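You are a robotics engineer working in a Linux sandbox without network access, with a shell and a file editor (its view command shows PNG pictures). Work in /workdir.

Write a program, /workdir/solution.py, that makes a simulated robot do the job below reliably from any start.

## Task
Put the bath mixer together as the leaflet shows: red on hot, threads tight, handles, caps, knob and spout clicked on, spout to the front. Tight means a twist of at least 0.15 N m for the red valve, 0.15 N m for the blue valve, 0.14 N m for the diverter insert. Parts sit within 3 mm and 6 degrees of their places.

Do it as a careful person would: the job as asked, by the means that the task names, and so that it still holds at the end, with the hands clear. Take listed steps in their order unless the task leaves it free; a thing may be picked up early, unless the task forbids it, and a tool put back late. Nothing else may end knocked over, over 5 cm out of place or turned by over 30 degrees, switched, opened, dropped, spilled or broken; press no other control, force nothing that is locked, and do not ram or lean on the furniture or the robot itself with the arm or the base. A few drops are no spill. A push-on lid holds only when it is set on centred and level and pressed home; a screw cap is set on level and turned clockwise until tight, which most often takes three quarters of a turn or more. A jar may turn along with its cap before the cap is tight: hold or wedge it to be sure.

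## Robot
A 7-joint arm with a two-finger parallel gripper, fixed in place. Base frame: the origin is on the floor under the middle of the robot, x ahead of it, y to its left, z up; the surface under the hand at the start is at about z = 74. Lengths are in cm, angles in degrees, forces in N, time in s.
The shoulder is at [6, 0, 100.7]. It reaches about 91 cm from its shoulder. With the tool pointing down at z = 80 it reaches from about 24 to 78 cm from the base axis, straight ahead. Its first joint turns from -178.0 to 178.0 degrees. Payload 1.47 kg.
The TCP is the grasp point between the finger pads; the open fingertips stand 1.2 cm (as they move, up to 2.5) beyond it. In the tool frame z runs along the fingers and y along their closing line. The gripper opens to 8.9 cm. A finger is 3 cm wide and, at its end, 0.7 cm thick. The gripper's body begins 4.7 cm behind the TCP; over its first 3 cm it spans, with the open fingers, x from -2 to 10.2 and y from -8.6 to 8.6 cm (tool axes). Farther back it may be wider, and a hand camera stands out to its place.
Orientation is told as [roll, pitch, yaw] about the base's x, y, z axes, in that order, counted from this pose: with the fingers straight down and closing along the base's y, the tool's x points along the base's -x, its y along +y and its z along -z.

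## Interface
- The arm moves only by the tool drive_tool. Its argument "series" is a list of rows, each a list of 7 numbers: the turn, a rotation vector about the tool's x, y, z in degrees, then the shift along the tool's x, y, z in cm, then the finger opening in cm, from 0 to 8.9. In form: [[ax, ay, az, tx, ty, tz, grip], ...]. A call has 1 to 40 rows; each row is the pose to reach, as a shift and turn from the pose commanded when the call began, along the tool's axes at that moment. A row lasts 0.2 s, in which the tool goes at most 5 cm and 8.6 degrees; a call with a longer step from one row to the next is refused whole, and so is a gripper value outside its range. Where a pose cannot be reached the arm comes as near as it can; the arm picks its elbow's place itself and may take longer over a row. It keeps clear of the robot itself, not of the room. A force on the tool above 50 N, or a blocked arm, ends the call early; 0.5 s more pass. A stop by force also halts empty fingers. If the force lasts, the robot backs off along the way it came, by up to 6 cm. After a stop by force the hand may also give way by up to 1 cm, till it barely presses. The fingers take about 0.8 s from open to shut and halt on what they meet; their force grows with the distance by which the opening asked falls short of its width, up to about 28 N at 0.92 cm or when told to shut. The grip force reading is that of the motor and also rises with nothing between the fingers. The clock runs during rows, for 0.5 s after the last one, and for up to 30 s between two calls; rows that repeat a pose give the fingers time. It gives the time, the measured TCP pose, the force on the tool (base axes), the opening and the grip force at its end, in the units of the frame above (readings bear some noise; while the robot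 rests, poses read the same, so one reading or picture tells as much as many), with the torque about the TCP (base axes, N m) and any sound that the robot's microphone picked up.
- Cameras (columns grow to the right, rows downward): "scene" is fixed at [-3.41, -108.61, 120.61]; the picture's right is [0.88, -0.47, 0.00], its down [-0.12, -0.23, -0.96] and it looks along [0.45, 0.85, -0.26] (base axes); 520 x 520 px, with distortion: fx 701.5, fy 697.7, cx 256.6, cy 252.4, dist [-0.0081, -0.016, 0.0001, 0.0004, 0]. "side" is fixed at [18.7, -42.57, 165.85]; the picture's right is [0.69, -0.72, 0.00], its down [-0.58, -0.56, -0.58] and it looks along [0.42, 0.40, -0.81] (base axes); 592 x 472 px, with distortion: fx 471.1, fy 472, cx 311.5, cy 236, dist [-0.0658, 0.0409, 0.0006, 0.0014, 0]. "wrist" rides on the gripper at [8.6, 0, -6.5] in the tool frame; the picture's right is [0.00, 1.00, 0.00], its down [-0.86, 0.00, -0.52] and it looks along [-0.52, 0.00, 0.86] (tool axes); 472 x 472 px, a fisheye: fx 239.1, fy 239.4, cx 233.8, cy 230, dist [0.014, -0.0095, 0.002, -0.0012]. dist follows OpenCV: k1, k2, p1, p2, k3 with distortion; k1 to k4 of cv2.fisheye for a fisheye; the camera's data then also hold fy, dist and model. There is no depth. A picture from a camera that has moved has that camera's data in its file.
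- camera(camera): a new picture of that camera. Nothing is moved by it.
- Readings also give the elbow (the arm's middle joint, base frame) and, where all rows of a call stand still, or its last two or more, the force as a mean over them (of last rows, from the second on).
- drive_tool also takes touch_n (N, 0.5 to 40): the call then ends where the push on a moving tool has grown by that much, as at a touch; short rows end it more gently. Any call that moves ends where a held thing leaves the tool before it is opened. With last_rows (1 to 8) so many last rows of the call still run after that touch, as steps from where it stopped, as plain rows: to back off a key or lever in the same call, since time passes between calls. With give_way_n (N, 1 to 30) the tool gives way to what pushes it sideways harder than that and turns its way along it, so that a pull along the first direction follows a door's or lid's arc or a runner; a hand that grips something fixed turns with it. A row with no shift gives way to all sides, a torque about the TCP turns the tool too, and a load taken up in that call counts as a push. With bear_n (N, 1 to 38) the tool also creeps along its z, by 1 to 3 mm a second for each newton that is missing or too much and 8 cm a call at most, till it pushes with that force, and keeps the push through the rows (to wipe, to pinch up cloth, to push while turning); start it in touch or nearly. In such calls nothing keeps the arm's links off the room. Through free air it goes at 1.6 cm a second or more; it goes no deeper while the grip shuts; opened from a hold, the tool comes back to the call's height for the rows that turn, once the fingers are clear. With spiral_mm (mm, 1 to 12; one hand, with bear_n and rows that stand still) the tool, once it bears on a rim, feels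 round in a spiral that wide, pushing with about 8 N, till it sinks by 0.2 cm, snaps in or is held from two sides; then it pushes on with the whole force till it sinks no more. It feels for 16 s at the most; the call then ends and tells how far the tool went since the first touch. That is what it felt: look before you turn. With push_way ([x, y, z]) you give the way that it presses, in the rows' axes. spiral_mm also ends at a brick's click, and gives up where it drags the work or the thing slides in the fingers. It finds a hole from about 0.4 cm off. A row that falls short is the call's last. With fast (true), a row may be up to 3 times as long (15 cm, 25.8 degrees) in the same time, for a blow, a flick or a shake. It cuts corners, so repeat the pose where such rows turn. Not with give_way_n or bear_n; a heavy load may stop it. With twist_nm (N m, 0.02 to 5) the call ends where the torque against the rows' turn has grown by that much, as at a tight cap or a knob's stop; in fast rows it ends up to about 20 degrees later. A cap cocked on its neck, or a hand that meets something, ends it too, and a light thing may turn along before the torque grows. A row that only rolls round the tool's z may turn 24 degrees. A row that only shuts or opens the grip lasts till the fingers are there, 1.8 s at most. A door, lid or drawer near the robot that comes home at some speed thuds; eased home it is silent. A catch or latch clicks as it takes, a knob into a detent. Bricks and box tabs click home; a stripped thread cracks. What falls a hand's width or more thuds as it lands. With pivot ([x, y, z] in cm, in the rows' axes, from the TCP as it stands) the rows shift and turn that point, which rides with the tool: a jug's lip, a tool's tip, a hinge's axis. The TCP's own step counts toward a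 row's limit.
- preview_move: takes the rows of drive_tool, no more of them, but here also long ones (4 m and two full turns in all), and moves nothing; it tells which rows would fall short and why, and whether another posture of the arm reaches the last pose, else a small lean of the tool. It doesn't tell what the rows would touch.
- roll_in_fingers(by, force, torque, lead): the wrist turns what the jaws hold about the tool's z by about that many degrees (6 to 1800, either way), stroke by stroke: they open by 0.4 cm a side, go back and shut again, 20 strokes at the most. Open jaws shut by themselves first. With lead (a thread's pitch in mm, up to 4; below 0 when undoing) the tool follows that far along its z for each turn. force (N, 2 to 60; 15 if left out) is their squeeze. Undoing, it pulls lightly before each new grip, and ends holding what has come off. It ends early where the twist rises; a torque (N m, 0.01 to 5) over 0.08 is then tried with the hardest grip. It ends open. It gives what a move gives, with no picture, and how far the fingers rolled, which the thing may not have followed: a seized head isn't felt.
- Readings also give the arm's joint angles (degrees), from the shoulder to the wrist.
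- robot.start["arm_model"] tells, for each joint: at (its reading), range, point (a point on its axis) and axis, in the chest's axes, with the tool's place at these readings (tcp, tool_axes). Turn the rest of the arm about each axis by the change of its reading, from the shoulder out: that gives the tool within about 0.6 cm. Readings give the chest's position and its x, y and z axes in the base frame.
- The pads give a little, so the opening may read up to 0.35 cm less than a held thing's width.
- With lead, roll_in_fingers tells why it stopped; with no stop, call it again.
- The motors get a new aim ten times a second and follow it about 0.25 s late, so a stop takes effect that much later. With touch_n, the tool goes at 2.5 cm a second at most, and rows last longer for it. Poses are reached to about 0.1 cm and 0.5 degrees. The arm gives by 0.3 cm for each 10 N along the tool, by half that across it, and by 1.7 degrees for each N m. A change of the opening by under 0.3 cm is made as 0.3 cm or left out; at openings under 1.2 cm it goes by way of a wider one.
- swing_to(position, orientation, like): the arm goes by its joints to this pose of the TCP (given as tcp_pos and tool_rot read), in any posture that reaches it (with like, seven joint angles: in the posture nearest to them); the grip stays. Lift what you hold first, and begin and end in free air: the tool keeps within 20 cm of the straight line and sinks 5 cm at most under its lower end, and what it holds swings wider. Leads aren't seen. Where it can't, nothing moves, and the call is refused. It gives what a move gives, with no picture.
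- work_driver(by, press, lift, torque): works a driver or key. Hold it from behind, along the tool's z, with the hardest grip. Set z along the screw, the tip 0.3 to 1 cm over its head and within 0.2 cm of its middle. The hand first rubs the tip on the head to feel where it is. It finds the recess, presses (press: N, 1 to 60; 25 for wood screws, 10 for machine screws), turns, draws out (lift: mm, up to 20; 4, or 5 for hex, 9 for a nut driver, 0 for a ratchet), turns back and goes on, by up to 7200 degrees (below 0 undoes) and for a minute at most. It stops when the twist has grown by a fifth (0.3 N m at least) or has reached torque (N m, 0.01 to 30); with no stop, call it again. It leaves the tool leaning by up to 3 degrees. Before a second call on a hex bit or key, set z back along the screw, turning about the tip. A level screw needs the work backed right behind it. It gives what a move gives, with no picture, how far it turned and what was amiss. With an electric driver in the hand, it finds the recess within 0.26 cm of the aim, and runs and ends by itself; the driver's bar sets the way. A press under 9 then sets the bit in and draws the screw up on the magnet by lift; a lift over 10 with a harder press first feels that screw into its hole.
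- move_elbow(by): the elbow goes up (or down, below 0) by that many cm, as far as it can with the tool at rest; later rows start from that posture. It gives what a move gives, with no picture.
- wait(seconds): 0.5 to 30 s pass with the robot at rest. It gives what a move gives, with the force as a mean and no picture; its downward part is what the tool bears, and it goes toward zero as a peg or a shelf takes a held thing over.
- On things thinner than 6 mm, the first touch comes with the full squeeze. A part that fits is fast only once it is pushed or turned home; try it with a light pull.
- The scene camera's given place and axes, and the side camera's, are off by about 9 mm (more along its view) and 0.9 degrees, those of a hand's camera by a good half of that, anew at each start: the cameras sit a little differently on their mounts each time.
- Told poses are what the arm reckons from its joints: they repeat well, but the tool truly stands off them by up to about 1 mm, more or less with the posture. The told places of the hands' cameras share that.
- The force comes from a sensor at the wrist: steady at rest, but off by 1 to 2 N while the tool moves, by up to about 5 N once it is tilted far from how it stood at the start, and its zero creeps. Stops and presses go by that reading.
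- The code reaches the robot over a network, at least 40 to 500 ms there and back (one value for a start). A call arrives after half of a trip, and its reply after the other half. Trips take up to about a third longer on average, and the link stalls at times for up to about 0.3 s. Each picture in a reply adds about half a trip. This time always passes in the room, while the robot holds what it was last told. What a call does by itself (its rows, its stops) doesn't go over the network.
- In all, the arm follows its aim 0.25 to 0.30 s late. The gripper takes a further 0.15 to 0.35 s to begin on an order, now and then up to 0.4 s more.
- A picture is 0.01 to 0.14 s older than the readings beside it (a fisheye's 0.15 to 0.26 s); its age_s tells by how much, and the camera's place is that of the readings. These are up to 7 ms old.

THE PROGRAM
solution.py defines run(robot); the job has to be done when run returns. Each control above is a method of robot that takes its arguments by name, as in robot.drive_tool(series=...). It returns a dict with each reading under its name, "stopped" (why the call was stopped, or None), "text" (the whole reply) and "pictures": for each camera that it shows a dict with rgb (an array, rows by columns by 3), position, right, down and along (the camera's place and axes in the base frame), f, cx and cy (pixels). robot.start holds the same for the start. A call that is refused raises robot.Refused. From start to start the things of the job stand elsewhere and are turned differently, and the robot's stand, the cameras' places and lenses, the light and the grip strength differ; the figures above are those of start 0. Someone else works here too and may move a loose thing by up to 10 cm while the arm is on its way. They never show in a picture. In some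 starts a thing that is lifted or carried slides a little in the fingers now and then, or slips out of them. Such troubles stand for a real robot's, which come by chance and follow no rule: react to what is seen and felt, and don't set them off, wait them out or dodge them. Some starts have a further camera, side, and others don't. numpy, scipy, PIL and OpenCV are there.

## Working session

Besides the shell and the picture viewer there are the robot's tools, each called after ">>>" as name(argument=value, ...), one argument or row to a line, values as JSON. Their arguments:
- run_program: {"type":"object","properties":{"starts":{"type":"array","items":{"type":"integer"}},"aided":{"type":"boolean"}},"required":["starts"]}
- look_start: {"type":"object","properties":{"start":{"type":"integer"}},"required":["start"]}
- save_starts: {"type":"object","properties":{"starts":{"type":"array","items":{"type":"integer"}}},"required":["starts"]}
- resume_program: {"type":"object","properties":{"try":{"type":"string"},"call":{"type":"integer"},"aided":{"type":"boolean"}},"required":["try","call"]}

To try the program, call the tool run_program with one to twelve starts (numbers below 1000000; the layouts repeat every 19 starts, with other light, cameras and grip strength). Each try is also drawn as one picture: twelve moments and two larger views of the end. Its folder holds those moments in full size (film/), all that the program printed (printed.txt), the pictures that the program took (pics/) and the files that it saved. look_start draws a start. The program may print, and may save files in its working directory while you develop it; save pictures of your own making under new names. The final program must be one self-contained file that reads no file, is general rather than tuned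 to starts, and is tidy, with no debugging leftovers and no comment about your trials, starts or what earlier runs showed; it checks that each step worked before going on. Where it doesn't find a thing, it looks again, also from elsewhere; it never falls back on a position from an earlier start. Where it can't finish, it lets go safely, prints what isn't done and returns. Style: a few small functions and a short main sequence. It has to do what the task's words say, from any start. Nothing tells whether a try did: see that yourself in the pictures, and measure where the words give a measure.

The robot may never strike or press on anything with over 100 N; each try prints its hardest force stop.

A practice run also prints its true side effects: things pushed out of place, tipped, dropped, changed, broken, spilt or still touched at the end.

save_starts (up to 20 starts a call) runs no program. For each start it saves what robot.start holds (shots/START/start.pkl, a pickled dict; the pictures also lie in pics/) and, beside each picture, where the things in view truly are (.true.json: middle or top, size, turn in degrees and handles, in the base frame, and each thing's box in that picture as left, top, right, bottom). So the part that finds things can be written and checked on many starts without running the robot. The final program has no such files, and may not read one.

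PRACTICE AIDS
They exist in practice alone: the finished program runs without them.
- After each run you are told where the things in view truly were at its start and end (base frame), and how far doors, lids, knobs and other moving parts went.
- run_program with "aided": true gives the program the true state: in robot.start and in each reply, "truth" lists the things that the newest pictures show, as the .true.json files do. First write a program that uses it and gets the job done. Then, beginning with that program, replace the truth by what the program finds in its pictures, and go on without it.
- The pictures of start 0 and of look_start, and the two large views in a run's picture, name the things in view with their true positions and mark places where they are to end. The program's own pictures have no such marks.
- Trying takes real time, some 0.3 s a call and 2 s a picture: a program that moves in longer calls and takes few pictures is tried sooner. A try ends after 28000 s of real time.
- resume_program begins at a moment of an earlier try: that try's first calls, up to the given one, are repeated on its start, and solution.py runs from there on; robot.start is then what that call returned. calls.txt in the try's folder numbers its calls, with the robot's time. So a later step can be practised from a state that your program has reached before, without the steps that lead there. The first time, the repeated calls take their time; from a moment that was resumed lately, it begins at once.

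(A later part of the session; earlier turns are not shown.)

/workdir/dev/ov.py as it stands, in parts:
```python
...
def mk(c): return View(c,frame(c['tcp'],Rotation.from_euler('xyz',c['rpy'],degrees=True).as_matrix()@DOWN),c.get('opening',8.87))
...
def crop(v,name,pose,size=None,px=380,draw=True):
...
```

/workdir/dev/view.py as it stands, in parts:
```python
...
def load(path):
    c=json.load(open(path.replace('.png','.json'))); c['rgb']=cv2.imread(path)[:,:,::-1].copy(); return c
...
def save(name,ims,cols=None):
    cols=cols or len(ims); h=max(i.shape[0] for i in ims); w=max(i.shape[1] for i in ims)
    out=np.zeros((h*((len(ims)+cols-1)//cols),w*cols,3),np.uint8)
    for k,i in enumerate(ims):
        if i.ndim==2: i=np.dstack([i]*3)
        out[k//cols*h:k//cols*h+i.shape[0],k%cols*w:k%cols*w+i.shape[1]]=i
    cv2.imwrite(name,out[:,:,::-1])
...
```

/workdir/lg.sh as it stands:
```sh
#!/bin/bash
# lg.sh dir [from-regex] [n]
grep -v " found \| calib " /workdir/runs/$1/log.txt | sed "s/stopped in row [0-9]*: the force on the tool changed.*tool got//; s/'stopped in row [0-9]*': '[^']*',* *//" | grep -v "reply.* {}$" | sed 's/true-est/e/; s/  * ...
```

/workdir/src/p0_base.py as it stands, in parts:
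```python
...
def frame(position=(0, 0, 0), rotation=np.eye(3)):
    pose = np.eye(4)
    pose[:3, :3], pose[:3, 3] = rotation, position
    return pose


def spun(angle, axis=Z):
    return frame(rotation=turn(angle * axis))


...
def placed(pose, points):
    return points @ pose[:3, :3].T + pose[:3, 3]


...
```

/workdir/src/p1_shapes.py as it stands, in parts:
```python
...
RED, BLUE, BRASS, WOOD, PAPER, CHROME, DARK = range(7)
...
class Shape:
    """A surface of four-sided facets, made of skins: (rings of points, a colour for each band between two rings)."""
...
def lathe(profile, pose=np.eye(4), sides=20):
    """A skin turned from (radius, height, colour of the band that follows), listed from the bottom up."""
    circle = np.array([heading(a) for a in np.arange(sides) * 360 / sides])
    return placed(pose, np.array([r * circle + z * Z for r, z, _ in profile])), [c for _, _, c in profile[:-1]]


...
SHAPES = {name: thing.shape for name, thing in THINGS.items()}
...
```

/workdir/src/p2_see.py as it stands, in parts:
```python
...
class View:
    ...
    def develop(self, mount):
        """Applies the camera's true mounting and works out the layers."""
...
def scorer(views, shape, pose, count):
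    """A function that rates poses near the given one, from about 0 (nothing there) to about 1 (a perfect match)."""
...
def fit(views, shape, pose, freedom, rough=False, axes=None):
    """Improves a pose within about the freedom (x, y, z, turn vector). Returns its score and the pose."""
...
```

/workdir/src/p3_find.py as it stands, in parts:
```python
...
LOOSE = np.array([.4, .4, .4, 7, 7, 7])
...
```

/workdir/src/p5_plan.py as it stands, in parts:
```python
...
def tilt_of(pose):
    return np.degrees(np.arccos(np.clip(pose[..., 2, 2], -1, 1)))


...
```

>>> run_program(
  starts=[61,63,64,65,66,69],
  aided=true,
)

```text
start 61: the program ran to its end; ended at 2035 s after 1062 calls; force stops 0; side effects: none; picture: runs/031_start61/film.png
truly, at the start (base frame, cm): chrome shroud middle [73.6, 1.2, 75.1], turned 21.0 degrees; chrome shroud middle [72.2, 16.2, 75.1], turned 138.0 degrees; spout ring middle [41.6, -17.4, 74.5], turned -175.0 degrees; red valve middle [68.4, 38.1, 75.2], turned 96.0 degrees; blue valve middle [44.9, 4.8, 75.2], turned -44.0 degrees; red cross handle middle [48.9, -35.6, 75.3], turned 27.0 degrees; blue cross handle middle [63.0, -35.4, 75.3], turned -58.0 degrees; red index cap middle [51.5, -1.1, 74.8], turned -99.0 degrees; blue index cap middle [51.3, -9.1, 74.8], turned 88.0 degrees; diverter insert middle [54.0, -1.7, 75.4], turned -172.0 degrees; diverter knob middle [50.5, 24.8, 75.2], turned 2.0 degrees; swan spout middle [59.4, -13.2, 77.1], turned -114.0 degrees; valve holder middle [59.0, 19.0, 75.2], turned -90.0 degrees; spout holder middle [59.0, -21.0, 76.9], turned -90.0 degrees
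truly, at the end (base frame, cm): chrome shroud middle [62.0, -8.4, 83.9], turned -54.0 degrees; chrome shroud middle [62.0, 6.5, 83.9], turned 142.0 degrees; spout ring middle [62.0, -1.0, 82.3], turned -131.0 degrees; red valve middle [62.0, 6.5, 83.9], turned 151.0 degrees; blue valve middle [62.0, -8.5, 83.9], turned 109.0 degrees; red cross handle middle [62.0, 6.5, 86.5], turned 179.0 degrees; blue cross handle middle [62.0, -8.5, 86.5], turned -90.0 degrees; red index cap middle [62.0, 6.5, 88.1], turned -172.0 degrees; blue index cap middle [62.0, -8.5, 88.1], turned 27.0 degrees; diverter insert middle [66.6, -1.0, 83.6], turned 172.0 degrees; diverter knob middle [66.6, -1.0, 85.6], turned -88.0 degrees; swan spout middle [30.4, -36.1, 75.4], turned -58.0 degrees; spout holder middle [59.0, -21.1, 76.9], turned -91.0 degrees
spout: it would not go on
spout: it would not go on
spout: it would not go on
spout: the fingers did not get it
spout: it is not where it was seen
spout: it would not go on
Not done: spout

start 63: the program ran to its end; ended at 1037 s after 498 calls; force stops 0; side effects: none; picture: runs/031_start63/film.png
truly, at the start (base frame, cm): chrome shroud middle [74.8, 29.9, 75.1], turned 32.0 degrees; chrome shroud middle [45.9, 8.1, 75.1], turned 158.0 degrees; spout ring middle [43.0, -20.3, 74.5], turned -158.0 degrees; red valve middle [48.4, 17.8, 75.2], turned 177.0 degrees; blue valve middle [48.2, 27.1, 75.2], turned -28.0 degrees; red cross handle middle [52.7, -40.6, 75.3], turned -100.0 degrees; blue cross handle middle [69.5, -43.7, 75.3], turned -51.0 degrees; red index cap middle [46.6, -9.0, 74.8], turned 11.0 degrees; blue index cap middle [54.8, -23.9, 74.8], turned 56.0 degrees; diverter insert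 middle [57.0, 34.3, 75.2], turned -17.0 degrees; diverter knob middle [59.1, 26.1, 75.2], turned -91.0 degrees; swan spout middle [58.0, -31.4, 80.5], turned -91.0 degrees
truly, at the end (base frame, cm): chrome shroud middle [62.1, -18.5, 83.9], turned 17.0 degrees; chrome shroud middle [62.0, -3.5, 83.9], turned 158.0 degrees; spout ring middle [61.9, -11.0, 82.3], turned 157.0 degrees; red valve middle [62.0, -3.5, 83.9], turned 170.0 degrees; blue valve middle [62.0, -18.5, 83.9], turned 165.0 degrees; red cross handle middle [62.0, -3.5, 86.5], turned -90.0 degrees; blue cross handle middle [62.0, -18.5, 86.5], turned -89.0 degrees; red index cap middle [62.0, -3.5, 88.1], turned 84.0 degrees; blue index cap middle [62.0, -18.5, 88.2], turned -33.0 degrees; diverter insert middle [66.6, -11.0, 83.6], turned 177.0 degrees; diverter knob middle [66.6, -11.0, 85.6], turned -109.0 degrees; swan spout middle [58.0, -11.0, 86.5], turned -90.0 degrees; valve holder middle [59.0, 9.0, 75.2], turned -90.0 degrees; spout holder middle [58.2, -31.4, 76.9], turned -91.0 degrees; leaflet middle [91.1, -10.9, 87.3], turned -79.0 degrees
red cap: it is not where it was seen

start 64: the program ran to its end; ended at 1117 s after 462 calls; force stops 0; side effects: none; picture: runs/031_start64/film.png
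truly, at the start (base frame, cm): chrome shroud middle [52.8, -2.0, 75.1], turned 177.0 degrees; chrome shroud middle [64.9, 22.7, 75.1], turned -52.0 degrees; spout ring middle [80.3, 5.1, 74.5], turned 26.0 degrees; red valve middle [45.2, -0.6, 75.2], turned -178.0 degrees; blue valve middle [58.2, 25.8, 75.2], turned 136.0 degrees; red cross handle middle [44.4, -29.4, 75.3], turned -49.0 degrees; blue cross handle middle [79.6, -33.6, 75.3], turned -38.0 degrees; red index cap middle [57.8, -9.5, 74.8], turned 124.0 degrees; blue index cap middle [58.3, -14.6, 74.8], turned 124.0 degrees; diverter insert middle [50.4, -11.3, 75.2], turned -30.0 degrees; diverter knob middle [60.1, 36.5, 75.2], turned -131.0 degrees; swan spout middle [65.7, -26.0, 80.5], turned -83.0 degrees; spout holder middle [65.9, -26.0, 76.9], turned -83.0 degrees; valve holder middle [64.0, 14.0, 75.2], turned -90.0 degrees
truly, at the end (base frame, cm): chrome shroud middle [67.0, 1.6, 83.9], turned 176.0 degrees; chrome shroud middle [67.0, -13.4, 83.9], turned -66.0 degrees; spout ring middle [66.9, -5.9, 82.3], turned -152.0 degrees; red valve middle [67.0, 1.5, 83.9], turned -178.0 degrees; blue valve middle [67.0, -13.5, 83.9], turned 167.0 degrees; red cross handle middle [67.0, 1.5, 86.5], turned 0.0 degrees; blue cross handle middle [67.0, -13.5, 86.5], turned -90.0 degrees; red index cap middle [67.0, 1.5, 88.2], turned -146.0 degrees; blue index cap middle [67.0, -13.5, 88.1], turned 154.0 degrees; diverter insert middle [71.6, -6.0, 83.6], turned -89.0 degrees; diverter knob middle [71.6, -6.0, 85.6], turned -133.0 degrees; swan spout middle [63.0, -5.9, 86.5], turned -90.0 degrees; spout holder middle [65.8, -25.9, 76.9], turned -83.0 degrees; valve holder middle [64.0,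 14.0, 75.2], turned -90.0 degrees; leaflet middle [95.6, -0.4, 87.3], turned -91.0 degrees

start 65: the program ran to its end; ended at 1088 s after 491 calls; force stops 0; side effects: none; picture: runs/031_start65/film.png
truly, at the start (base frame, cm): chrome shroud middle [66.4, 16.6, 75.1], turned 164.0 degrees; chrome shroud middle [57.3, 21.6, 75.1], turned -129.0 degrees; spout ring middle [78.8, -12.5, 74.5], turned -161.0 degrees; red valve middle [77.6, 6.1, 75.2], turned 42.0 degrees; blue valve middle [47.5, 21.3, 75.2], turned -62.0 degrees; red cross handle middle [58.5, -43.2, 75.3], turned -90.0 degrees; blue cross handle middle [78.1, -36.1, 75.3], turned -92.0 degrees; red index cap middle [53.9, -19.0, 74.8], turned -87.0 degrees; blue index cap middle [48.8, -22.6, 74.8], turned 18.0 degrees; diverter insert middle [49.9, -5.1, 75.2], turned 60.0 degrees; diverter knob middle [54.2, 32.0, 75.2], turned -70.0 degrees; swan spout middle [65.6, -30.5, 80.5], turned -102.0 degrees; valve holder middle [64.0, 9.0, 75.2], turned -90.0 degrees
truly, at the end (base frame, cm): chrome shroud middle [67.0, -18.5, 83.9], turned 89.0 degrees; chrome shroud middle [67.0, -3.5, 83.9], turned -130.0 degrees; spout ring middle [67.0, -11.0, 82.3], turned 18.0 degrees; red valve middle [67.0, -3.5, 83.9], turned -133.0 degrees; blue valve middle [67.0, -18.5, 83.9], turned 165.0 degrees; red cross handle middle [67.0, -3.5, 86.5], turned -90.0 degrees; blue cross handle middle [67.0, -18.5, 86.5], turned -90.0 degrees; red index cap middle [67.0, -3.5, 88.2], turned -118.0 degrees; blue index cap middle [67.0, -18.5, 88.2], turned 18.0 degrees; diverter insert middle [71.6, -11.0, 83.6], turned 142.0 degrees; diverter knob middle [71.6, -11.0, 85.6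], turned -88.0 degrees; swan spout middle [63.0, -11.0, 86.5], turned -90.0 degrees; spout holder middle [65.7, -30.5, 76.9], turned -102.0 degrees; valve holder middle [64.0, 9.0, 75.2], turned -90.0 degrees; leaflet middle [95.6, -12.6, 87.3], turned -98.0 degrees

start 66: the program ran to its end; ended at 1207 s after 606 calls; force stops 0; side effects: none; picture: runs/031_start66/film.png
truly, at the start (base frame, cm): chrome shroud middle [77.7, 27.0, 75.1], turned 25.0 degrees; chrome shroud middle [61.1, 38.6, 75.1], turned 38.0 degrees; spout ring middle [40.4, 18.0, 74.5], turned -45.0 degrees; red valve middle [77.8, 16.8, 75.2], turned -33.0 degrees; blue valve middle [41.4, 3.2, 75.2], turned 126.0 degrees; red cross handle middle [51.1, -35.9, 75.3], turned 168.0 degrees; blue cross handle middle [64.2, -30.1, 75.3], turned -65.0 degrees; red index cap middle [46.7, -6.8, 74.8], turned -105.0 degrees; blue index cap middle [52.0, -11.6, 74.8], turned -78.0 degrees; diverter insert middle [47.0, 2.5, 75.2], turned -118.0 degrees; diverter knob middle [51.8, 35.6, 75.2], turned -164.0 degrees; swan spout middle [59.5, -20.6, 78.5], turned 6.0 degrees; spout holder middle [59.0, -21.1, 76.9], turned -90.0 degrees
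truly, at the end (base frame, cm): chrome shroud middle [62.0, 6.5, 83.9], turned 24.0 degrees; chrome shroud middle [62.0, -8.4, 83.9], turned 24.0 degrees; spout ring middle [62.1, -1.0, 82.3], turned 0.0 degrees; red valve middle [62.0, 6.5, 83.9], turned 110.0 degrees; blue valve middle [62.0, -8.5, 83.9], turned 172.0 degrees; red cross handle middle [62.0, 6.5, 86.5], turned -180.0 degrees; blue cross handle middle [62.0, -8.5, 86.5], turned -91.0 degrees; red index cap middle [62.0, 6.5, 88.1], turned -104.0 degrees; blue index cap middle [62.0, -8.5, 88.1], turned -137.0 degrees; diverter insert middle [66.6, -1.0, 83.6], turned 156.0 degrees; diverter knob middle [66.6, -1.0, 85.6], turned -172.0 degrees; swan spout middle [58.0, -0.9, 86.5], turned -91.0 degrees; spout holder middle [59.0, -21.1, 76.9], turned -90.0 degrees; valve holder middle [59.0, 19.0, 75.2], turned -90.0 degrees; leaflet middle [87.6, -10.3, 87.3], turned -93.0 degrees
red valve: it slipped out of the fingers
red valve: it slipped out of the fingers

start 69: the program crashed; ended at 742 s after 297 calls; force stops 0; side effects: none; picture: runs/031_start69/film.png
truly, at the start (base frame, cm): chrome shroud middle [40.2, 13.5, 75.1], turned -87.0 degrees; chrome shroud middle [46.0, 21.2, 75.1], turned -57.0 degrees; spout ring middle [42.7, -13.0, 74.5], turned 70.0 degrees; red valve middle [67.6, 31.9, 75.2], turned 153.0 degrees; blue valve middle [48.0, 7.9, 75.2], turned -27.0 degrees; red cross handle middle [46.1, -26.2, 75.3], turned -168.0 degrees; blue cross handle middle [68.3, -29.1, 75.3], turned -84.0 degrees; red index cap middle [51.9, -3.4, 74.8], turned 137.0 degrees; blue index cap middle [51.8, -12.0, 74.8], turned 76.0 degrees; diverter insert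 middle [74.5, 19.3, 75.2], turned -44.0 degrees; diverter knob middle [46.9, 27.0, 75.2], turned -180.0 degrees; swan spout middle [59.3, -19.8, 78.6], turned 2.0 degrees; valve holder middle [59.0, 19.0, 75.2], turned -90.0 degrees
truly, at the end (base frame, cm): chrome shroud middle [62.1, 6.5, 83.9], turned -87.0 degrees; chrome shroud middle [48.1, 15.4, 75.1], turned 73.0 degrees; spout ring middle [42.7, -13.0, 74.5], turned 70.0 degrees; red valve middle [62.0, 6.5, 83.9], turned 151.0 degrees; blue valve middle [62.0, -8.5, 83.9], turned 145.0 degrees; red cross handle middle [46.1, -26.2, 75.3], turned -168.0 degrees; blue cross handle middle [68.3, -29.1, 75.3], turned -84.0 degrees; red index cap middle [51.9, -3.4, 74.8], turned 137.0 degrees; blue index cap middle [51.8, -12.0, 74.8], turned 76.0 degrees; diverter insert middle [66.6, -1.0, 83.6], turned 135.0 degrees; diverter knob middle [46.9, 27.0, 75.2], turned -180.0 degrees; swan spout middle [59.3, -19.8, 78.6], turned 2.0 degrees; spout holder middle [59.0, -21.0, 76.9], turned -90.0 degrees
insert: it slipped out of the fingers
blue shroud: it slipped out of the fingers
Traceback (most recent call last):
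  File "solution.py", line 1350, in run
    if not job.persist(job.fit_part, name, 6):
           ~~~~~~~~~~~^^^^^^^^^^^^^^^^^^^^^^^
  File "solution.py", line 1332, in persist
    self.scene.locate(name)
    ~~~~~~~~~~~~~~~~~^^^^^^
  File "solution.py", line 1087, in locate
    found.append(self.inspect(name, pose))
                 ~~~~~~~~~~~~^^^^^^^^^^^^
  File "solution.py", line 1074, in inspect
    return examine(views, name, pose, self.known, self.fixtures(name))
  File "solution.py", line 647, in examine
    score, free = likeliest(shape, hunt(views, name, known, middle) + [fit(views, shape, pose, LOOSE / 2)], cloud)
                                   ~~~~^^^^^^^^^^^^^^^^^^^^^^^^^^^^
  File "solution.py", line 623, in hunt
    volume = presence(views, thing.colour, known, tuple(map(slice, cell_of(spot - 15), cell_of(spot + 15))))
  File "solution.py", line 610, in presence
    volume[box] = agreement(views, colour, SPACE[box])
                  ~~~~~~~~~^^^^^^^^^^^^^^^^^^^^^^^^^^^
  File "solution.py", line 513, in agreement
    return ((total / worth) ** 2).reshape(points.shape[:-1])
           ^^^^^^^^^^^^^^^^^^^^^^^^^^^^^^
AttributeError: 'float' object has no attribute 'reshape'
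```

```bash
cd /workdir; for d in runs/030_start{61,64,75}; do ls -l --time-style=full-iso $d/{log,trace}.txt $d/v015.pkl | awk '{print $7,$9}'; cat $d/log.txt | cut -c1-100; done; for d in runs/031_start{61,64} runs/024_start{52,45}; do ls -l --time-style=full-iso $d/v01[56].pkl $d/v00[089].pkl $d/log.txt| awk '{print $7,$9}'; done; nproc; free -g | head -2
```

```text
10:18:22.273724212 runs/030_start61/log.txt
10:06:16.925693618 runs/030_start61/trace.txt
10:06:17.616677119 runs/030_start61/v015.pkl
29/37 calib 993 167 [-0.16 -0.31 -0.06  0.46 -0.11 -0.  ]
29/37 found mixer 0.95 [62.97 -0.96 78.38] tilt 0 
29/37 found leaflet 1.13 [87.96 -7.21 87.19] tilt 0 
53/68 calib 5499 2160 [-0.22 -0.44 -0.03  0.25 -0.07 -0.03]
53/68 mixer [62.01 -0.92 74.  ] 0.02862074367919766 mount [-0.22 -0.44 -0.03] [ 0.25 -0.07 -0.03] 7
53/68 hot 6 [0.112, 0.001, 0.0, 0.013]
53/68 found leaflet 1.18 [88.01 -7.18 87.19] tilt 0 true-est [2.69 0.18 0.11] tilt 0 yaw -85.0
53/68 found valve holder 1.15 [58.96 19.04 75.2 ] tilt 0 true-est [ 0.04 -0.04  0.  ] tilt 0 yaw -90
53/68 found spout holder 1.01 [ 58.99 -20.84  76.9 ] tilt 0 true-est [ 0.01 -0.16  0.  ] tilt 0 yaw 
10:18:37.585724858 runs/030_start64/log.txt
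10:06:10.453693345 runs/030_start64/trace.txt
10:06:11.209693377 runs/030_start64/v015.pkl
29/45 calib 898 180 [-0.12 -0.12  0.03  0.06  0.21 -0.44]
29/45 found mixer 1.0 [67.99 -5.92 78.38] tilt 0 
29/45 found leaflet 1.16 [92.92 -0.28 87.19] tilt 0 
54/84 calib 5187 2152 [-0.17 -0.08 -0.02  0.08  0.28 -0.39]
54/84 mixer [67.01 -5.91 74.  ] -0.09380323787446143 mount [-0.17 -0.08 -0.02] [ 0.08  0.28 -0.39] 7
54/84 hot 7 [0.118, 0.002, 0.0, 0.057]
54/84 found leaflet 1.17 [92.93 -0.31 87.19] tilt 0 true-est [ 2.67 -0.09  0.11] tilt 0 yaw -91.0
54/84 found valve holder 1.16 [63.96 14.07 75.2 ] tilt 0 true-est [ 0.04 -0.07  0.  ] tilt 0 yaw -90
54/84 found spout holder 0.88 [ 65.84 -25.83  76.9 ] tilt 0 true-est [ 0.06 -0.17  0.  ] tilt 0 yaw 
54/84 found spout 0.58 [ 65.7  -25.87  80.5 ] tilt 0 true-est [ 0.   -0.13  0.  ] tilt 0 yaw -83.0
54/84 found red valve 0.68 [45.19 -0.54 75.2 ] tilt 90 true-est [ 0.01 -0.06  0.  ] tilt 90 yaw -178
54/84 found red handle 0.75 [ 44.37 -29.27  75.3 ] tilt 0 true-est [ 0.03 -0.13  0.  ] tilt 0 yaw -4
54/84 found red cap 0.87 [57.7  -9.36 74.8 ] tilt 0 true-est [ 0.1  -0.14  0.  ] tilt 0 yaw 124.0
54/84 found red shroud 1.1 [52.83 -1.89 75.1 ] tilt 0 true-est [-0.03 -0.11  0.  ] tilt 0 yaw 177.0
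54/84 found blue valve 0.6 [58.17 25.86 75.2 ] tilt 90 true-est [ 0.03 -0.06  0.  ] tilt 90 yaw 136.
54/84 found blue handle 0.65 [ 79.55 -33.57  75.3 ] tilt 0 true-est [ 0.05 -0.03  0.  ] tilt 0 yaw -
54/84 found blue cap 0.87 [ 58.32 -14.57  74.8 ] tilt 0 true-est [-0.02 -0.03  0.  ] tilt 0 yaw 124.
10:18:32.929724661 runs/030_start75/log.txt
10:07:02.573695543 runs/030_start75/trace.txt
10:07:25.349696504 runs/030_start75/v015.pkl
29/38 calib 972 182 [-0.11  0.14 -0.72  0.48  0.28  0.08]
29/38 found mixer 0.9 [63.03  8.89 78.38] tilt 0 
29/38 found leaflet 1.08 [90.98 20.11 87.19] tilt 0 
53/71 calib 5073 2085 [-0.16  0.07 -0.73  0.38  0.35  0.13]
53/71 mixer [62.04  8.91 74.  ] -0.044385927793336694 mount [-0.16  0.07 -0.73] [0.38 0.35 0.13] 7
53/71 hot 6 [0.058, 0.001, 0.0, 0.009]
53/71 found leaflet 1.15 [91.01 20.14 87.19] tilt 0 true-est [2.59 0.16 0.11] tilt 0 yaw -90.0
53/71 found valve holder 1.04 [59.06 28.92 75.2 ] tilt 0 true-est [-0.06  0.08  0.  ] tilt 0 yaw -90
10:47:06.569418785 runs/031_start61/log.txt
10:19:27.910278091 runs/031_start61/v000.pkl
10:19:49.383655799 runs/031_start61/v008.pkl
10:19:56.430376970 runs/031_start61/v009.pkl
10:20:13.135932808 runs/031_start61/v015.pkl
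10:21:46.480525584 runs/031_start61/v016.pkl
10:34:06.181764024 runs/031_start64/log.txt
10:19:29.966183351 runs/031_start64/v000.pkl
10:19:52.678952936 runs/031_start64/v008.pkl
10:20:00.841916835 runs/031_start64/v009.pkl
10:20:20.536021501 runs/031_start64/v015.pkl
10:21:39.374757331 runs/031_start64/v016.pkl
04:53:53.280903042 runs/024_start52/log.txt
04:52:27.088960746 runs/024_start52/v000.pkl
04:52:51.296837070 runs/024_start52/v008.pkl
04:53:01.464271353 runs/024_start52/v009.pkl
04:53:21.041273315 runs/024_start52/v015.pkl
05:19:33.236967995 runs/024_start45/log.txt
04:52:27.989101029 runs/024_start45/v000.pkl
04:52:49.154914638 runs/024_start45/v008.pkl
04:53:01.085327522 runs/024_start45/v009.pkl
04:53:19.340768049 runs/024_start45/v015.pkl
05:05:30.132855112 runs/024_start45/v016.pkl
2
               total        used        free      shared  buff/cache   available
Mem:               3           0           3           0           0           3
```

```bash
cd /workdir; ./lg.sh 031_start61 . 22; echo ...; ./lg.sh 031_start61 "===== spout" 90; echo; ./lg.sh 031_start69 "===== blue shroud" 30
```

```text
53/68 mixer [62.03 -0.91 74. ] 0.038534050351047046 mount [-0.23 -0.44 -0.06] [ 0.26 -0.04 -0.02] 7
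53/68 hot 6 [0.117, 0.002, 0.0, 0.009]
53/68 plan 29.05 [ 57.51 -11.33 81.49] yaw 15 lean 15 roll -37 open 3.6 -> [ 39.92 -39.08 76.27] yaw 225 lean -14 roll 20
57/103 spot v16 0.68 moved [ 0.06 -0.02 0. ] e [-0.04 -0.17 -0.05] tilt 40 yaw -114.0
60/107 spot v17 0.66 moved [-0.24 -0.13 0. ] e [-0.1 -0.42 -0.05] tilt 40 yaw -114.0
62/109 gripped v18 o 2.0 e [-0.1 0.19 0.41] tilt 43 yaw -117.0 
74/128 NEW PLACE swan spout [36.7, -35.8, 75.4] tilt 96
83/139 option spout 0.5 [ 36.65 -35.66 75.31] tilt 92 e [ 0.05 -0.14 0.09] tilt 96 yaw -44.0
83/139 ===== red valve
83/139 plan 7.18 [68.11 37.5 77.09] yaw 66 lean 22 roll -0 open 4.2 -> [60.39 7.53 85.42] yaw 150 lean -67 roll 0
88/152 spot v23 0.72 moved [0.02 0.04 0. ] e [-0.06 -0.07 0. ] tilt 90 yaw 96.0
91/155 spot v24 0.71 moved [0.03 0. 0. ] e [-0.07 -0.08 0. ] tilt 90 yaw 96.0
93/157 gripped v25 o 2.76 e [ 0.04 -0.05 0. ] tilt 90 yaw 109.0 
99/166 above v26 o 2.76 e [-0.01 -0.03 0.04] tilt 0 yaw 150.0 
102/169 touched v27 o 2.76 e [ 0.01 -0.04 0.1 ] tilt 0 yaw 151.0 from goal [-0.02 -0.06 -0.1 ]
111/248 reply [62.07, 6.53, 85.89] [-0.2, 0.5, -0.2] 3.61 {'fingers rolled': 1080.0, 'strokes': 7}
112/285 reply [62.01, 6.53, 85.75] [-0.1, 0.4, -0.2] 3.61 the twist at the wrist rose to the torque asked for {'fingers rolled': 308.0, 'strokes': 4}
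120/298 top 0.02 0
120/298 press [-0.6 0.6 0.9] 0.02 0
122/300 true [([62.0, 6.5, 83.9], 151.0, 0)]
122/300 ===== blue valve
122/300 plan 7.2 [44.82 5.24 76.99] yaw 106 lean -15 roll 0 open 4.2 -> [60.3 -7.95 85.11] yaw -15 lean 75 roll 0
...
478/989 ===== spout
491/1007 option spout 0.54 [ 36.66 -35.65 75.38] tilt 94 e [ 0.04 -0.15 0.02] tilt 96 yaw -44.0
491/1007 plan 21.74 [ 40.34 -38.55 77.22] yaw 46 lean -24 roll -4 open 3.6 -> [57.63 -3.12 91.1 ] yaw 248 lean -0 roll 90
494/1017 spot v94 0.56 moved [0. 0.18 0. ] e [ 0.05 -0.21 0.02] tilt 96 yaw -44.0
497/1021 spot v95 0.58 moved [-0.44 -0.27 0. ] e [0.49 0.01 0.02] tilt 96 yaw -44.0
499/1023 gripped v96 o 2.0 e [ 0.55 -0.1 0.03] tilt 96 yaw -45.0 
505/1035 above v97 o 2.0 e [-0.37 -0.03 0.47] tilt 1 yaw -88.0 
506/1035 spot v98 0.45 moved [ 0.45 0.33 -0. ] e [-0.82 -0.41 0.48] tilt 1 yaw -88.0
510/1039 touched v99 o 2.0 e [-0.73 -0.49 0.4 ] tilt 1 yaw -87.0 from goal [0.01 0.02 1.21]
511/1057 reply [56.98, -4.08, 92.11] [0.5, 1.1, 6.3] 2.0 {'the tool went since the first touch': [0.25, -0.44, -0.15]}
513/1058 spiralled v100 o 2.0 e [-0.63 -0.4 0.46] tilt 3 yaw -85.0 from goal [ 0.39 -0.5 1.11]
513/1058 !!!! it would not go on
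552/1116 guess spout 0.51 [ 37.01 -35.71 75.41] tilt 99 e [-0.01 -0.29 -0.01] tilt 96 yaw -45.0
565/1160 option spout 0.52 [ 36.86 -35.87 75.35] tilt 98 e [ 0.14 -0.13 0.05] tilt 96 yaw -45.0
565/1160 guess spout 0.41 [80.82 6.97 76.83] tilt 27 e [-43.82 -42.97 -1.43] tilt 96 yaw -45.0
579/1181 option spout 0.18 [81.56 1.43 76.89] tilt 15 e [-44.56 -37.43 -1.49] tilt 96 yaw -45.0
579/1181 guess spout 0.37 [ 82.76 -19.66 78.67] tilt 61 e [-45.76 -16.34 -3.27] tilt 96 yaw -45.0
586/1195 option spout 0.48 [ 83.36 -13.65 81.2 ] tilt 8 e [-46.36 -22.35 -5.8 ] tilt 96 yaw -45.0
600/1216 option spout 0.52 [ 36.84 -35.9 75.27] tilt 98 e [ 0.16 -0.1 0.13] tilt 96 yaw -45.0
600/1216 plan 22.25 [ 40.32 -39.14 76.72] yaw 44 lean 0 roll -8 open 3.6 -> [ 32.55 -38.92 77.09] yaw 30 lean 0 roll -5
603/1225 spot v124 0.58 moved [ 0. -0. 0.] e [ 0.17 -0.06 0.13] tilt 96 yaw -45.0
606/1228 spot v125 0.62 moved [-0.08 0.05 0. ] e [ 0.25 -0.07 0.13] tilt 96 yaw -45.0
608/1230 gripped v126 o 2.0 e [ 0.35 -0.28 0.1 ] tilt 95 yaw -47.0 
620/1247 NEW PLACE swan spout [30.3, -35.5, 75.4] tilt 96
629/1258 option spout 0.51 [ 30.25 -35.35 75.27] tilt 92 e [ 0.05 -0.15 0.13] tilt 96 yaw -60.0
629/1258 plan 19.67 [ 33.72 -39.28 77.14] yaw 209 lean 5 roll 17 open 3.6 -> [57.18 -3.04 91.67] yaw 0 lean 0 roll -75
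632/1266 spot v131 0.56 moved [0.14 0.1 0. ] e [-0.15 -0.39 0.13] tilt 96 yaw -60.0
635/1270 spot v132 0.51 moved [-0.21 0.47 0. ] e [ 0.25 -0.43 0.13] tilt 96 yaw -60.0
637/1272 gripped v133 o 2.0 e [ 0.52 -0.24 0.2 ] tilt 96 yaw -60.0 
642/1285 above v134 o 2.0 e [-0.3 -0.25 0.43] tilt 4 yaw -85.0 
643/1285 spot v135 0.52 moved [-0.66 0.61 -0.09] e [ 0.16 -0.29 0.51] tilt 4 yaw -85.0
647/1289 touched v136 o 2.0 e [ 0.16 -0.3 0.45] tilt 6 yaw -92.0 from goal [0.13 0.01 1.17]
648/1306 reply [56.95, -3.33, 92.62] [2.1, 0.9, 6.9] 2.0 {'the tool went since the first touch': [0.34, -0.37, -0.17]}
650/1308 spiralled v137 o 2.0 e [ 0.13 -0.92 0.55] tilt 11 yaw -95.0 from goal [ 0.41 -0.24 1. ]
650/1308 !!!! it would not go on
688/1363 guess spout 0.48 [ 30.38 -35.64 75.43] tilt 96 e [-0.18 -0.26 -0.03] tilt 95 yaw -57.0
701/1404 option spout 0.5 [ 30.22 -35.81 75.45] tilt 92 e [-0.02 -0.09 -0.05] tilt 95 yaw -57.0
701/1404 guess spout 0.39 [80.27 5.82 77.67] tilt 29 e [-50.07 -41.72 -2.27] tilt 95 yaw -57.0
716/1427 option spout 0.13 [82.58 2.77 77.56] tilt 3 e [-52.38 -38.67 -2.16] tilt 95 yaw -57.0
716/1427 guess spout 0.38 [81.27 2.78 79.38] tilt 22 e [-51.07 -38.68 -3.98] tilt 95 yaw -57.0
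730/1446 option spout 0.13 [81.32 3.44 79.24] tilt 23 e [-51.12 -39.34 -3.84] tilt 95 yaw -57.0
744/1468 option spout 0.5 [ 30.19 -35.8 75.46] tilt 93 e [ 0.01 -0.1 -0.06] tilt 95 yaw -57.0
744/1468 plan 21.58 [ 33.06 -39.44 77.3 ] yaw 33 lean -25 roll -3 open 3.6 -> [57.67 -3.03 91.1 ] yaw 248 lean -0 roll 90
747/1476 spot v163 0.55 moved [-0.08 0.43 0. ] e [ 0.2 -0.28 -0.06] tilt 95 yaw -57.0
750/1480 spot v164 0.56 moved [-0.34 0.02 0. ] e [ 0.53 -0.31 -0.06] tilt 95 yaw -57.0
752/1482 gripped v165 o 2.0 e [ 0.37 -0.33 -0.07] tilt 96 yaw -59.0 
758/1494 above v166 o 2.0 e [-0.22 0.03 0.49] tilt 2 yaw -88.0 
759/1494 spot v167 0.42 moved [ 0.4 -1.11 0.05] e [-0.68 0.2 0.48] tilt 2 yaw -88.0
763/1498 touched v168 o 2.0 e [-0.72 0.08 0.45] tilt 3 yaw -80.0 from goal [0.01 0.06 1.17]
764/1516 reply [57.27, -3.59, 91.91] [-0.2, -0.7, 8.5] 2.05 {'the tool went since the first touch': [-0.18, -0.36, -0.18]}
766/1517 spiralled v169 o 2.05 e [-0.55 0.01 0.47] tilt 4 yaw -77.0 from goal [-0.11 -0.22 1.08]
766/1517 !!!! it would not go on
805/1573 guess spout 0.52 [ 30.7 -35.8 75.47] tilt 95 e [-0.2 -0.2 -0.07] tilt 96 yaw -59.0
818/1615 option spout 0.46 [ 30.54 -35.77 74.96] tilt 92 e [-0.04 -0.23 0.44] tilt 96 yaw -59.0
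818/1615 guess spout 0.4 [80.28 5.74 77.64] tilt 31 e [-49.78 -41.74 -2.24] tilt 96 yaw -59.0
833/1637 option spout 0.17 [81.52 3.6 77.9 ] tilt 13 e [-51.02 -39.6 -2.5 ] tilt 96 yaw -59.0
833/1637 guess spout 0.4 [ 83.03 -20.64 76.72] tilt 26 e [-52.53 -15.36 -1.32] tilt 96 yaw -59.0
840/1650 option spout 0.53 [ 85.13 -13.02 78.24] tilt 24 e [-54.63 -22.98 -2.84] tilt 96 yaw -59.0
847/1661 option spout 0.54 [ 83.73 -13.26 79.27] tilt 6 e [-53.23 -22.74 -3.87] tilt 96 yaw -59.0
847/1661 plan 16.9 [ 83.32 -13.4 84.84] yaw 96 lean -1 roll 39 open 2.9 -> [57.78 0.07 92.09] yaw 0 lean 0 roll 45
850/1671 spot v191 0.32 moved [ 0.83 -0.06 0. ] e [-53.87 -22.65 -3.87] tilt 96 yaw -59.0
853/1675 spot v192 0.31 moved [ 0.57 -0.38 0. ] e [-54.41 -22.26 -3.87] tilt 96 yaw -59.0
855/1679 !!!! the fingers did not get it
886/1720 guess spout 0.52 [ 30.68 -35.8 75.5 ] tilt 95 e [-0.18 -0.2 -0.1 ] tilt 96 yaw -59.0
899/1762 option spout 0.48 [ 30.51 -35.96 75.41] tilt 93 e [-0.01 -0.04 -0.01] tilt 96 yaw -59.0
899/1762 guess spout 0.35 [81.24 2.86 79.38] tilt 20 e [-50.74 -38.86 -3.98] tilt 96 yaw -59.0
914/1784 option spout 0.13 [82.44 4.66 77.92] tilt 25 e [-51.94 -40.66 -2.52] tilt 96 yaw -59.0
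914/1784 guess spout 0.33 [ 82.74 -17.36 76.63] tilt 17 e [-52.24 -18.64 -1.23] tilt 96 yaw -59.0
921/1796 option spout 0.63 [ 83.18 -12.03 79.6 ] tilt 7 e [-52.68 -23.97 -4.2 ] tilt 96 yaw -59.0
929/1808 option spout 0.63 [ 83.3 -12. 79.59] tilt 9 e [-52.8 -24. -4.19] tilt 96 yaw -59.0
929/1808 plan 7.3 [ 82.9 -10.85 85.33] yaw -82 lean 9 roll -14 open 2.9 -> [57.78 -1.28 92.45] yaw 0 lean 0 roll -15
932/1818 spot v214 0.22 moved [-0.38 -0.1 0. ] e [-52.42 -23.9 -4.19] tilt 96 yaw -59.0
932/1818 !!!! it is not where it was seen
964/1858 guess spout 0.52 [ 30.76 -35.3 76.22] tilt 92 e [-0.26 -0.7 -0.82] tilt 96 yaw -59.0
977/1899 option spout 0.53 [ 30.55 -35.83 75.17] tilt 92 e [-0.05 -0.17 0.23] tilt 96 yaw -59.0
977/1899 guess spout 0.4 [81.4 2.92 79.22] tilt 24 e [-50.9 -38.92 -3.82] tilt 96 yaw -59.0
993/1924 option spout 0.11 [82.38 2.72 77.96] tilt 14 e [-51.88 -38.72 -2.56] tilt 96 yaw -59.0
993/1924 guess spout 0.39 [62.36 -1.44 79.85] tilt 12 e [-31.86 -34.56 -4.45] tilt 96 yaw -59.0
1006/1943 option spout 0.17 [61.68 -1.63 79.55] tilt 24 e [-31.18 -34.37 -4.15] tilt 96 yaw -59.0
1019/1964 option spout 0.51 [ 30.5 -35.82 75.43] tilt 97 e [ 0. -0.18 -0.03] tilt 96 yaw -59.0
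1019/1964 plan 24.57 [ 33.09 -39.81 77.14] yaw 210 lean 15 roll 7 open 3.6 -> [57.8 -3.2 91.1] yaw 29 lean 0 roll -90
1023/1977 spot v240 0.59 moved [-0.18 -0.03 0. ] e [ 0.08 -0.39 -0.03] tilt 96 yaw -59.0
1026/1980 spot v241 0.54 moved [0. 0.35 0. ] e [ 0.19 -0.47 -0.03] tilt 96 yaw -59.0
1028/1983 gripped v242 o 2.0 e [ 0.01 -0.54 -0.02] tilt 96 yaw -58.0 
1034/1992 above v243 o 2.0 e [ 0.31 -0.07 0.41] tilt 1 yaw -90.0 
1035/1992 spot v244 0.54 moved [0.02 1.21 0.05] e [ 0.26 -0.5 0.39] tilt 1 yaw -90.0
1039/1997 touched v245 o 2.0 e [ 0.26 -0.45 0.44] tilt 3 yaw -95.0 from goal [0.06 0.01 1.2 ]
1040/2014 reply [57.71, -3.58, 92.35] [3.2, 1.4, 4.3] 2.0 {'the tool went since the first touch': [0.1, -0.4, -0.06]}
1042/2015 spiralled v246 o 2.0 e [ 0.19 -0.44 0.51] tilt 4 yaw -95.0 from goal [ 0.26 -0.46 1.16]
1042/2015 !!!! it would not go on

252/676 ===== blue shroud
252/676 plan 0.91 [46.09 21.11 76.73] yaw 30 lean 0 roll 0 open 5.7 -> [62.07 -8.55 85.53] yaw -15 lean 0 roll 0
256/681 spot v53 0.96 moved [-0.03 -0.01 0. ] e [-0.06 0.1 0. ] tilt 0 yaw -57.0
259/684 spot v54 0.93 moved [-0.04 -0.03 0. ] e [-0.02 0.14 0. ] tilt 0 yaw -57.0
261/687 gripped v55 o 4.09 e [-0.04 -0.01 -0. ] tilt 0 yaw -57.0 
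262/688 !!!! it slipped out of the fingers
268/696 NEW PLACE chrome shroud [48.1, 15.4, 75.1] tilt 180
292/728 guess blue shroud 1.05 [90.63 8.42 76.06] tilt 115 e [-28.53 -1.92 7.84] tilt 0 yaw -87.0
```

```bash
cd /workdir/dev; export OMP_NUM_THREADS=1 OPENBLAS_NUM_THREADS=1; cat view.py; cat > t2.py <<'EOF'
from ov import *
L=lambda d,i: pickle.load(open('/workdir/runs/%s/v%03d.pkl'%(d,i),'rb'))
C=[L('031_start61',i) for i in (90,91,92,93,94,95)]
V=[mk(c).develop(c['mount']) for c in C]
print([x for x in C[4]['truth'] if 'swan' in x['name']])
pose=C[4]['known']['spout']
s,p=fit(V,SHAPES['spout'],pose,LOOSE/3); print(s,placed(p,SHAPES['spout'].middle),tilt_of(p),p)
ims=[crop(v,'spout',p,16,520) for v in V]
cv2.imwrite('/tmp/a.png',np.vstack([np.hstack(ims[:3]),np.hstack(ims[3:])])[...,::-1])
EOF
python3 t2.py
```

```text
import cv2, json, numpy as np
def load(path):
    c=json.load(open(path.replace('.png','.json'))); c['rgb']=cv2.imread(path)[:,:,::-1].copy(); return c
def project(c,P):
    P=np.asarray(P,float); d=P-np.array(c['position']); x=d@np.array(c['right']); y=d@np.array(c['down']); z=d@np.array(c['along'])
    k=c['dist']
    if c['model']=='fisheye':
        r=np.hypot(x,y)+1e-9; th=np.arctan2(r,z); t2=th*th; td=th*(1+t2*(k[0]+t2*(k[1]+t2*(k[2]+t2*k[3])))); u=x*td/r; v=y*td/r
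    else:
        a=x/z;b=y/z;r2=a*a+b*b; s=1+r2*(k[0]+r2*(k[1]+r2*k[4])); u=a*s+2*k[2]*a*b+k[3]*(r2+2*a*a); v=b*s+k[2]*(r2+2*b*b)+2*k[3]*a*b
    return np.stack([u*c['f']+c['cx'], v*c['fy']+c['cy']],-1)
def plane(c,o,eu,ev,w,h,res):
    u,v=np.meshgrid((np.arange(int(w*res))+.5)/res-w/2,(np.arange(int(h*res))+.5)/res-h/2)
    P=np.array(o)+u[...,None]*np.array(eu)+v[...,None]*np.array(ev)
    m=project(c,P).astype(np.float32)
    return cv2.remap(c['rgb'],m[...,0],m[...,1],cv2.INTER_CUBIC)
def look(c,target,size,px=400):
    t=np.array(target,float); d=t-np.array(c['position']); d/=np.linalg.norm(d)
    r=-np.array(c['right']) if c['model']=='fisheye' else np.array(c['right']); r=r-d*(r@d); r/=np.linalg.norm(r); dn=np.cross(d,r)
    return plane(c,t,r,dn,size,size,px/size+1e-9)
def save(name,ims,cols=None):
    cols=cols or len(ims); h=max(i.shape[0] for i in ims); w=max(i.shape[1] for i in ims)
    out=np.zeros((h*((len(ims)+cols-1)//cols),w*cols,3),np.uint8)
    for k,i in enumerate(ims):
        if i.ndim==2: i=np.dstack([i]*3)
        out[k//cols*h:k//cols*h+i.shape[0],k%cols*w:k%cols*w+i.shape[1]]=i
    cv2.imwrite(name,out[:,:,::-1])
import pickle,glob
def run(n):
    d=glob.glob('/workdir/runs/%03d_*'%n)[0]
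    return [pickle.load(open(f,'rb')) for f in sorted(glob.glob(d+'/v*.pkl'))]
def grid(im,w,h,res,o=(0,0),step=1,sx=1,sy=1,col=(0,255,0)):
    im=im.copy(); ov=im.copy()
    for k in np.arange(np.ceil((o[0]-w/2)/step)*step,o[0]+w/2,step):
        x=int(round(((k-o[0])*sx+w/2)*res-.5)); cv2.line(ov,(x,0),(x,im.shape[0]),col,1); cv2.putText(im,'%g'%k,(x+2,12),0,.4,(255,255,0),1)
    for k in np.arange(np.ceil((o[1]-h/2)/step)*step,o[1]+h/2,step):
        y=int(round(((k-o[1])*sy+h/2)*res-.5)); cv2.line(ov,(0,y),(im.shape[1],y),col,1); cv2.putText(im,'%g'%k,(2,y-2),0,.4,(255,255,0),1)
    return cv2.addWeighted(im,.7,ov,.3,0)
def top(c,o,w,h,res,g=1):
    im=plane(c,o,[0,-1,0],[-1,0,0],w,h,res)
    return grid(im,w,h,res,(o[1],o[0]),g,-1,-1) if g else im
def side(c,o,az,w,h,res,g=1):
    e=np.array([np.sin(np.radians(az)),-np.cos(np.radians(az)),0])
    im=plane(c,o,e,[0,0,-1],w,h,res)
    return grid(im,w,h,res,(0,o[2]),g,1,-1) if g else im
[{'name': 'swan spout', 'centre': [36.7, -35.8, 75.4], 'size': [3.3, 11.3, 11.0], 'yaw': -44.0, 'tilt': 96, 'foot_top_z': [73.2, 77.6]}]
0.6013966590499468 [ 36.59 -35.7   75.38] 96.34708375390089 [[ -0.71  -0.08   0.7   29.89]
 [ -0.71   0.08  -0.7  -34.66]
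 [  0.    -0.99  -0.11  76.01]
 [  0.     0.     0.     1.  ]]
```

View /tmp/a.png

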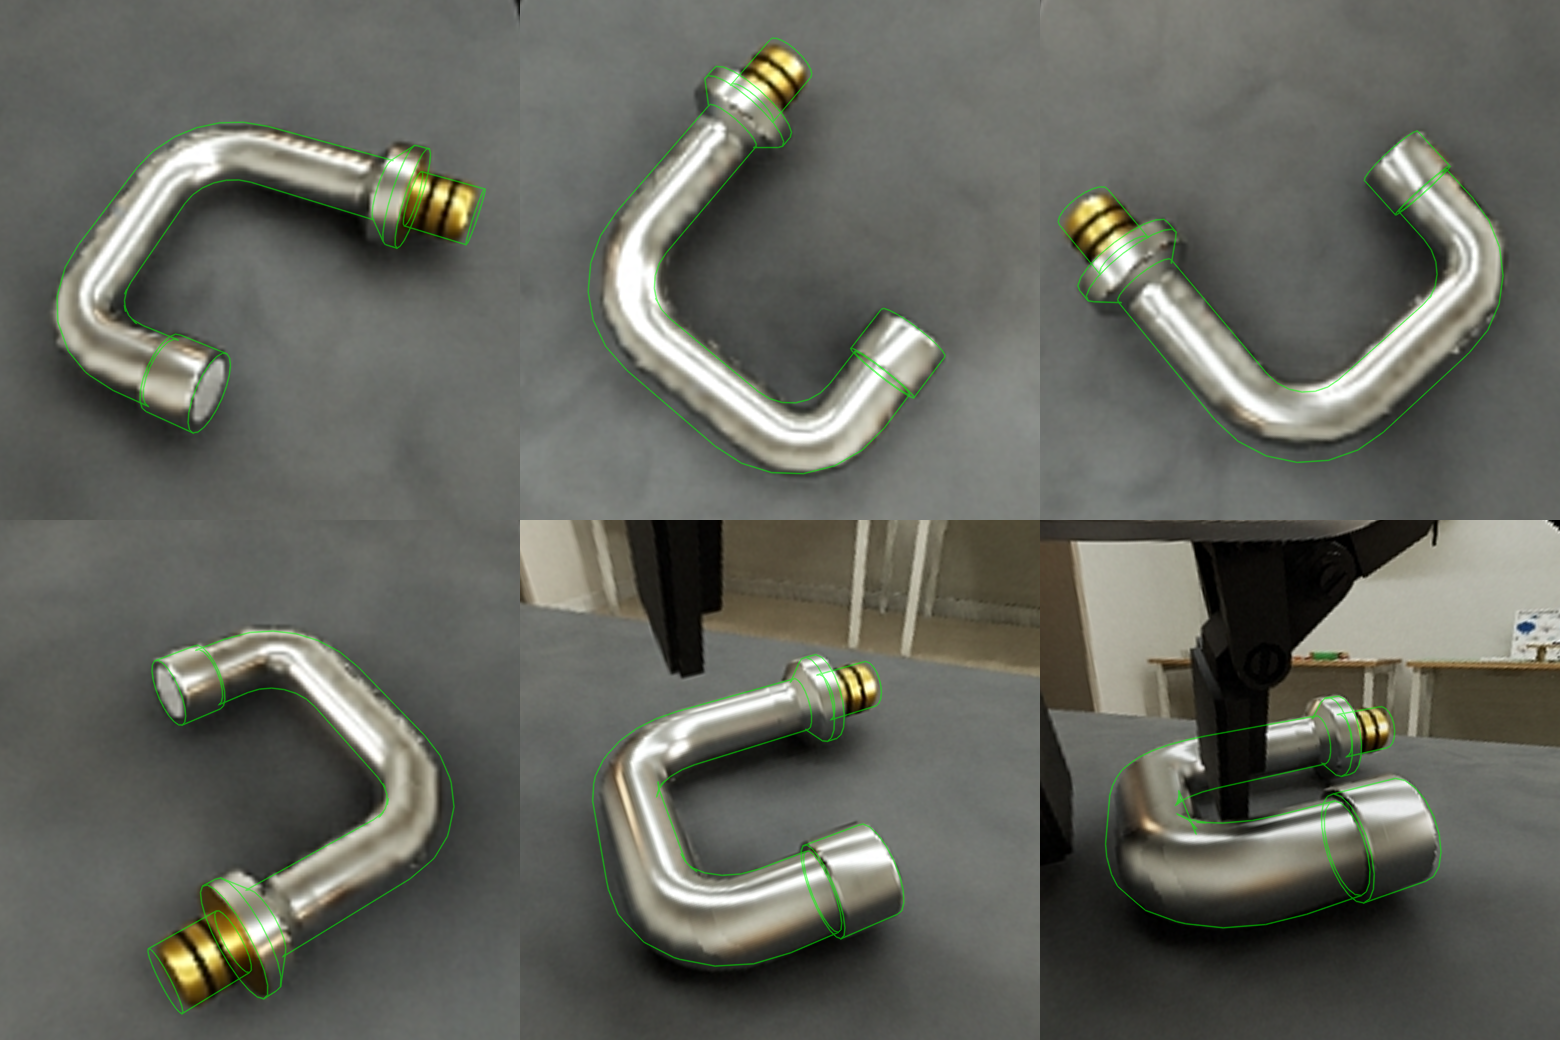

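```bash
cd /workdir/dev; export OMP_NUM_THREADS=1 OPENBLAS_NUM_THREADS=1; cat > t3.py <<'EOF'
from ov import *
L=lambda d,i: pickle.load(open('/workdir/runs/%s/v%03d.pkl'%(d,i),'rb'))
def mksp(p):
    top,r1,r2,reach,out0,out1,b0,f0,f1,f2,rf,rb,ro,rt,rc=p
    bends=[frame((x,0,top-r))@spun(-a,Y)@frame(r*X) for x,r,angles in ((-r1,r1,range(0,91,15)),(-reach+r2,r2,range(90,181,15))) for a in angles]
    foot=[(0,b0,BRASS),(rb,b0,BRASS),(rb,f0,CHROME),(rf,f0,CHROME),(rf,f1,CHROME),(rc,f2,CHROME),(rt,f2+.02,CHROME)]
    e=top-r2
    outlet=[(rt,e-out0,CHROME),(ro,e-out0,CHROME),(ro,e-out1,DARK),(0,e-out1,DARK)]
    skins=[lathe(foot)]+[lathe([(rt,0,CHROME)],b) for b in bends]+[lathe(outlet,bends[-1])]
    rings=np.concatenate([s[0] for s in skins])
    return Shape((rings,[BRASS]*2+[CHROME]*(len(rings)-4)+[DARK]))
sets=[]
for d,ids in (('031_start61',(90,91,92,94,95)),('031_start61',(127,128,129,131,132)),('026_start42',(4,5,6,8,9)),('024_start47',(86,87,88,90,91))):
    C=[L(d,i) for i in ids]; V=[mk(c).develop(c['mount']) for c in C]
    T=[x for x in C[3]['truth'] if 'swan' in x['name']]; print(T)
    sets.append([V,C[3]['known']['spout'],T[0]])
p=np.array([9.65,2.5,2.5,8.5,6.3,4.8,.15,2.1,2.7,3.3,1.65,.9,1.15,1,1.05])
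def sc(p):
    sh=mksp(p); return np.mean([scorer(V,sh,pose,400)(pose[None])[0] for V,pose,_ in sets])
for it in range(5):
    sh=mksp(p)
    for s in sets: s[1]=fit(s[0],sh,s[1],LOOSE/(3+2*it))[1]
    best=sc(p)
    for rep in range(2):
      for i in range(len(p)):
        for d in np.array([-1,1,-.4,.4])*(.25 if i in(1,2) else .1):
            q=p.copy(); q[i]+=d; v=sc(q)
            if v>best: best,p=v,q
    print(round(best,3),p,flush=True)
sh=mksp(p); print(sh.middle)
for V,pose,T in sets: print(placed(np.linalg.inv(pose),np.array(T['centre'])),tilt_of(pose),T['tilt'])
ims=[crop(v,sh,s[1],15,400) for s in (sets[0],sets[2],sets[3]) for v in s[0][1:]]
save('/tmp/a.png',ims,4)
EOF
time python3 t3.py
```

```text
[{'name': 'swan spout', 'centre': [36.7, -35.8, 75.4], 'size': [3.3, 11.3, 11.0], 'yaw': -44.0, 'tilt': 96, 'foot_top_z': [73.2, 77.6]}]
[{'name': 'swan spout', 'centre': [30.3, -35.5, 75.4], 'size': [3.3, 11.3, 11.0], 'yaw': -60.0, 'tilt': 96, 'foot_top_z': [73.2, 77.6]}]
[{'name': 'swan spout', 'centre': [38.1, -37.6, 75.4], 'size': [3.3, 11.3, 11.0], 'yaw': -46.0, 'tilt': 95, 'foot_top_z': [73.2, 77.6]}]
[{'name': 'swan spout', 'centre': [59.5, -20.6, 78.5], 'size': [3.3, 11.3, 11.0], 'yaw': 6.0, 'tilt': 15, 'foot_top_z': [71.7, 85.3]}]
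0.836 [9.69 2.65 1.9  8.44 6.26 4.8  0.11 1.86 2.8  3.26 1.69 0.9  1.09 0.94 0.95]
0.856 [9.65 2.9  1.55 8.44 6.26 4.8  0.11 1.86 2.8  3.3  1.69 0.9  1.09 0.94 0.95]
0.855 [9.61 2.9  1.55 8.44 6.26 4.8  0.11 1.86 2.8  3.3  1.69 0.9  1.09 0.94 0.95]
0.858 [9.61 2.9  1.8  8.44 6.26 4.8  0.11 1.86 2.8  3.34 1.69 0.94 1.09 0.94 0.95]
0.857 [9.61 2.8  1.8  8.44 6.26 4.8  0.11 1.86 2.8  3.34 1.69 0.94 1.09 0.94 0.95]
[-3.92  0.    5.33]
[-3.92 -0.02  5.58] 95.60660604844126 96
[-3.88 -0.02  5.63] 96.59465107087321 96
[-3.99 -0.01  5.48] 95.91215492416416 95
[-3.99  0.05  5.52] 16.122834164544866 15
real	0m32.402s
user	0m31.538s
sys	0m0.313s
```

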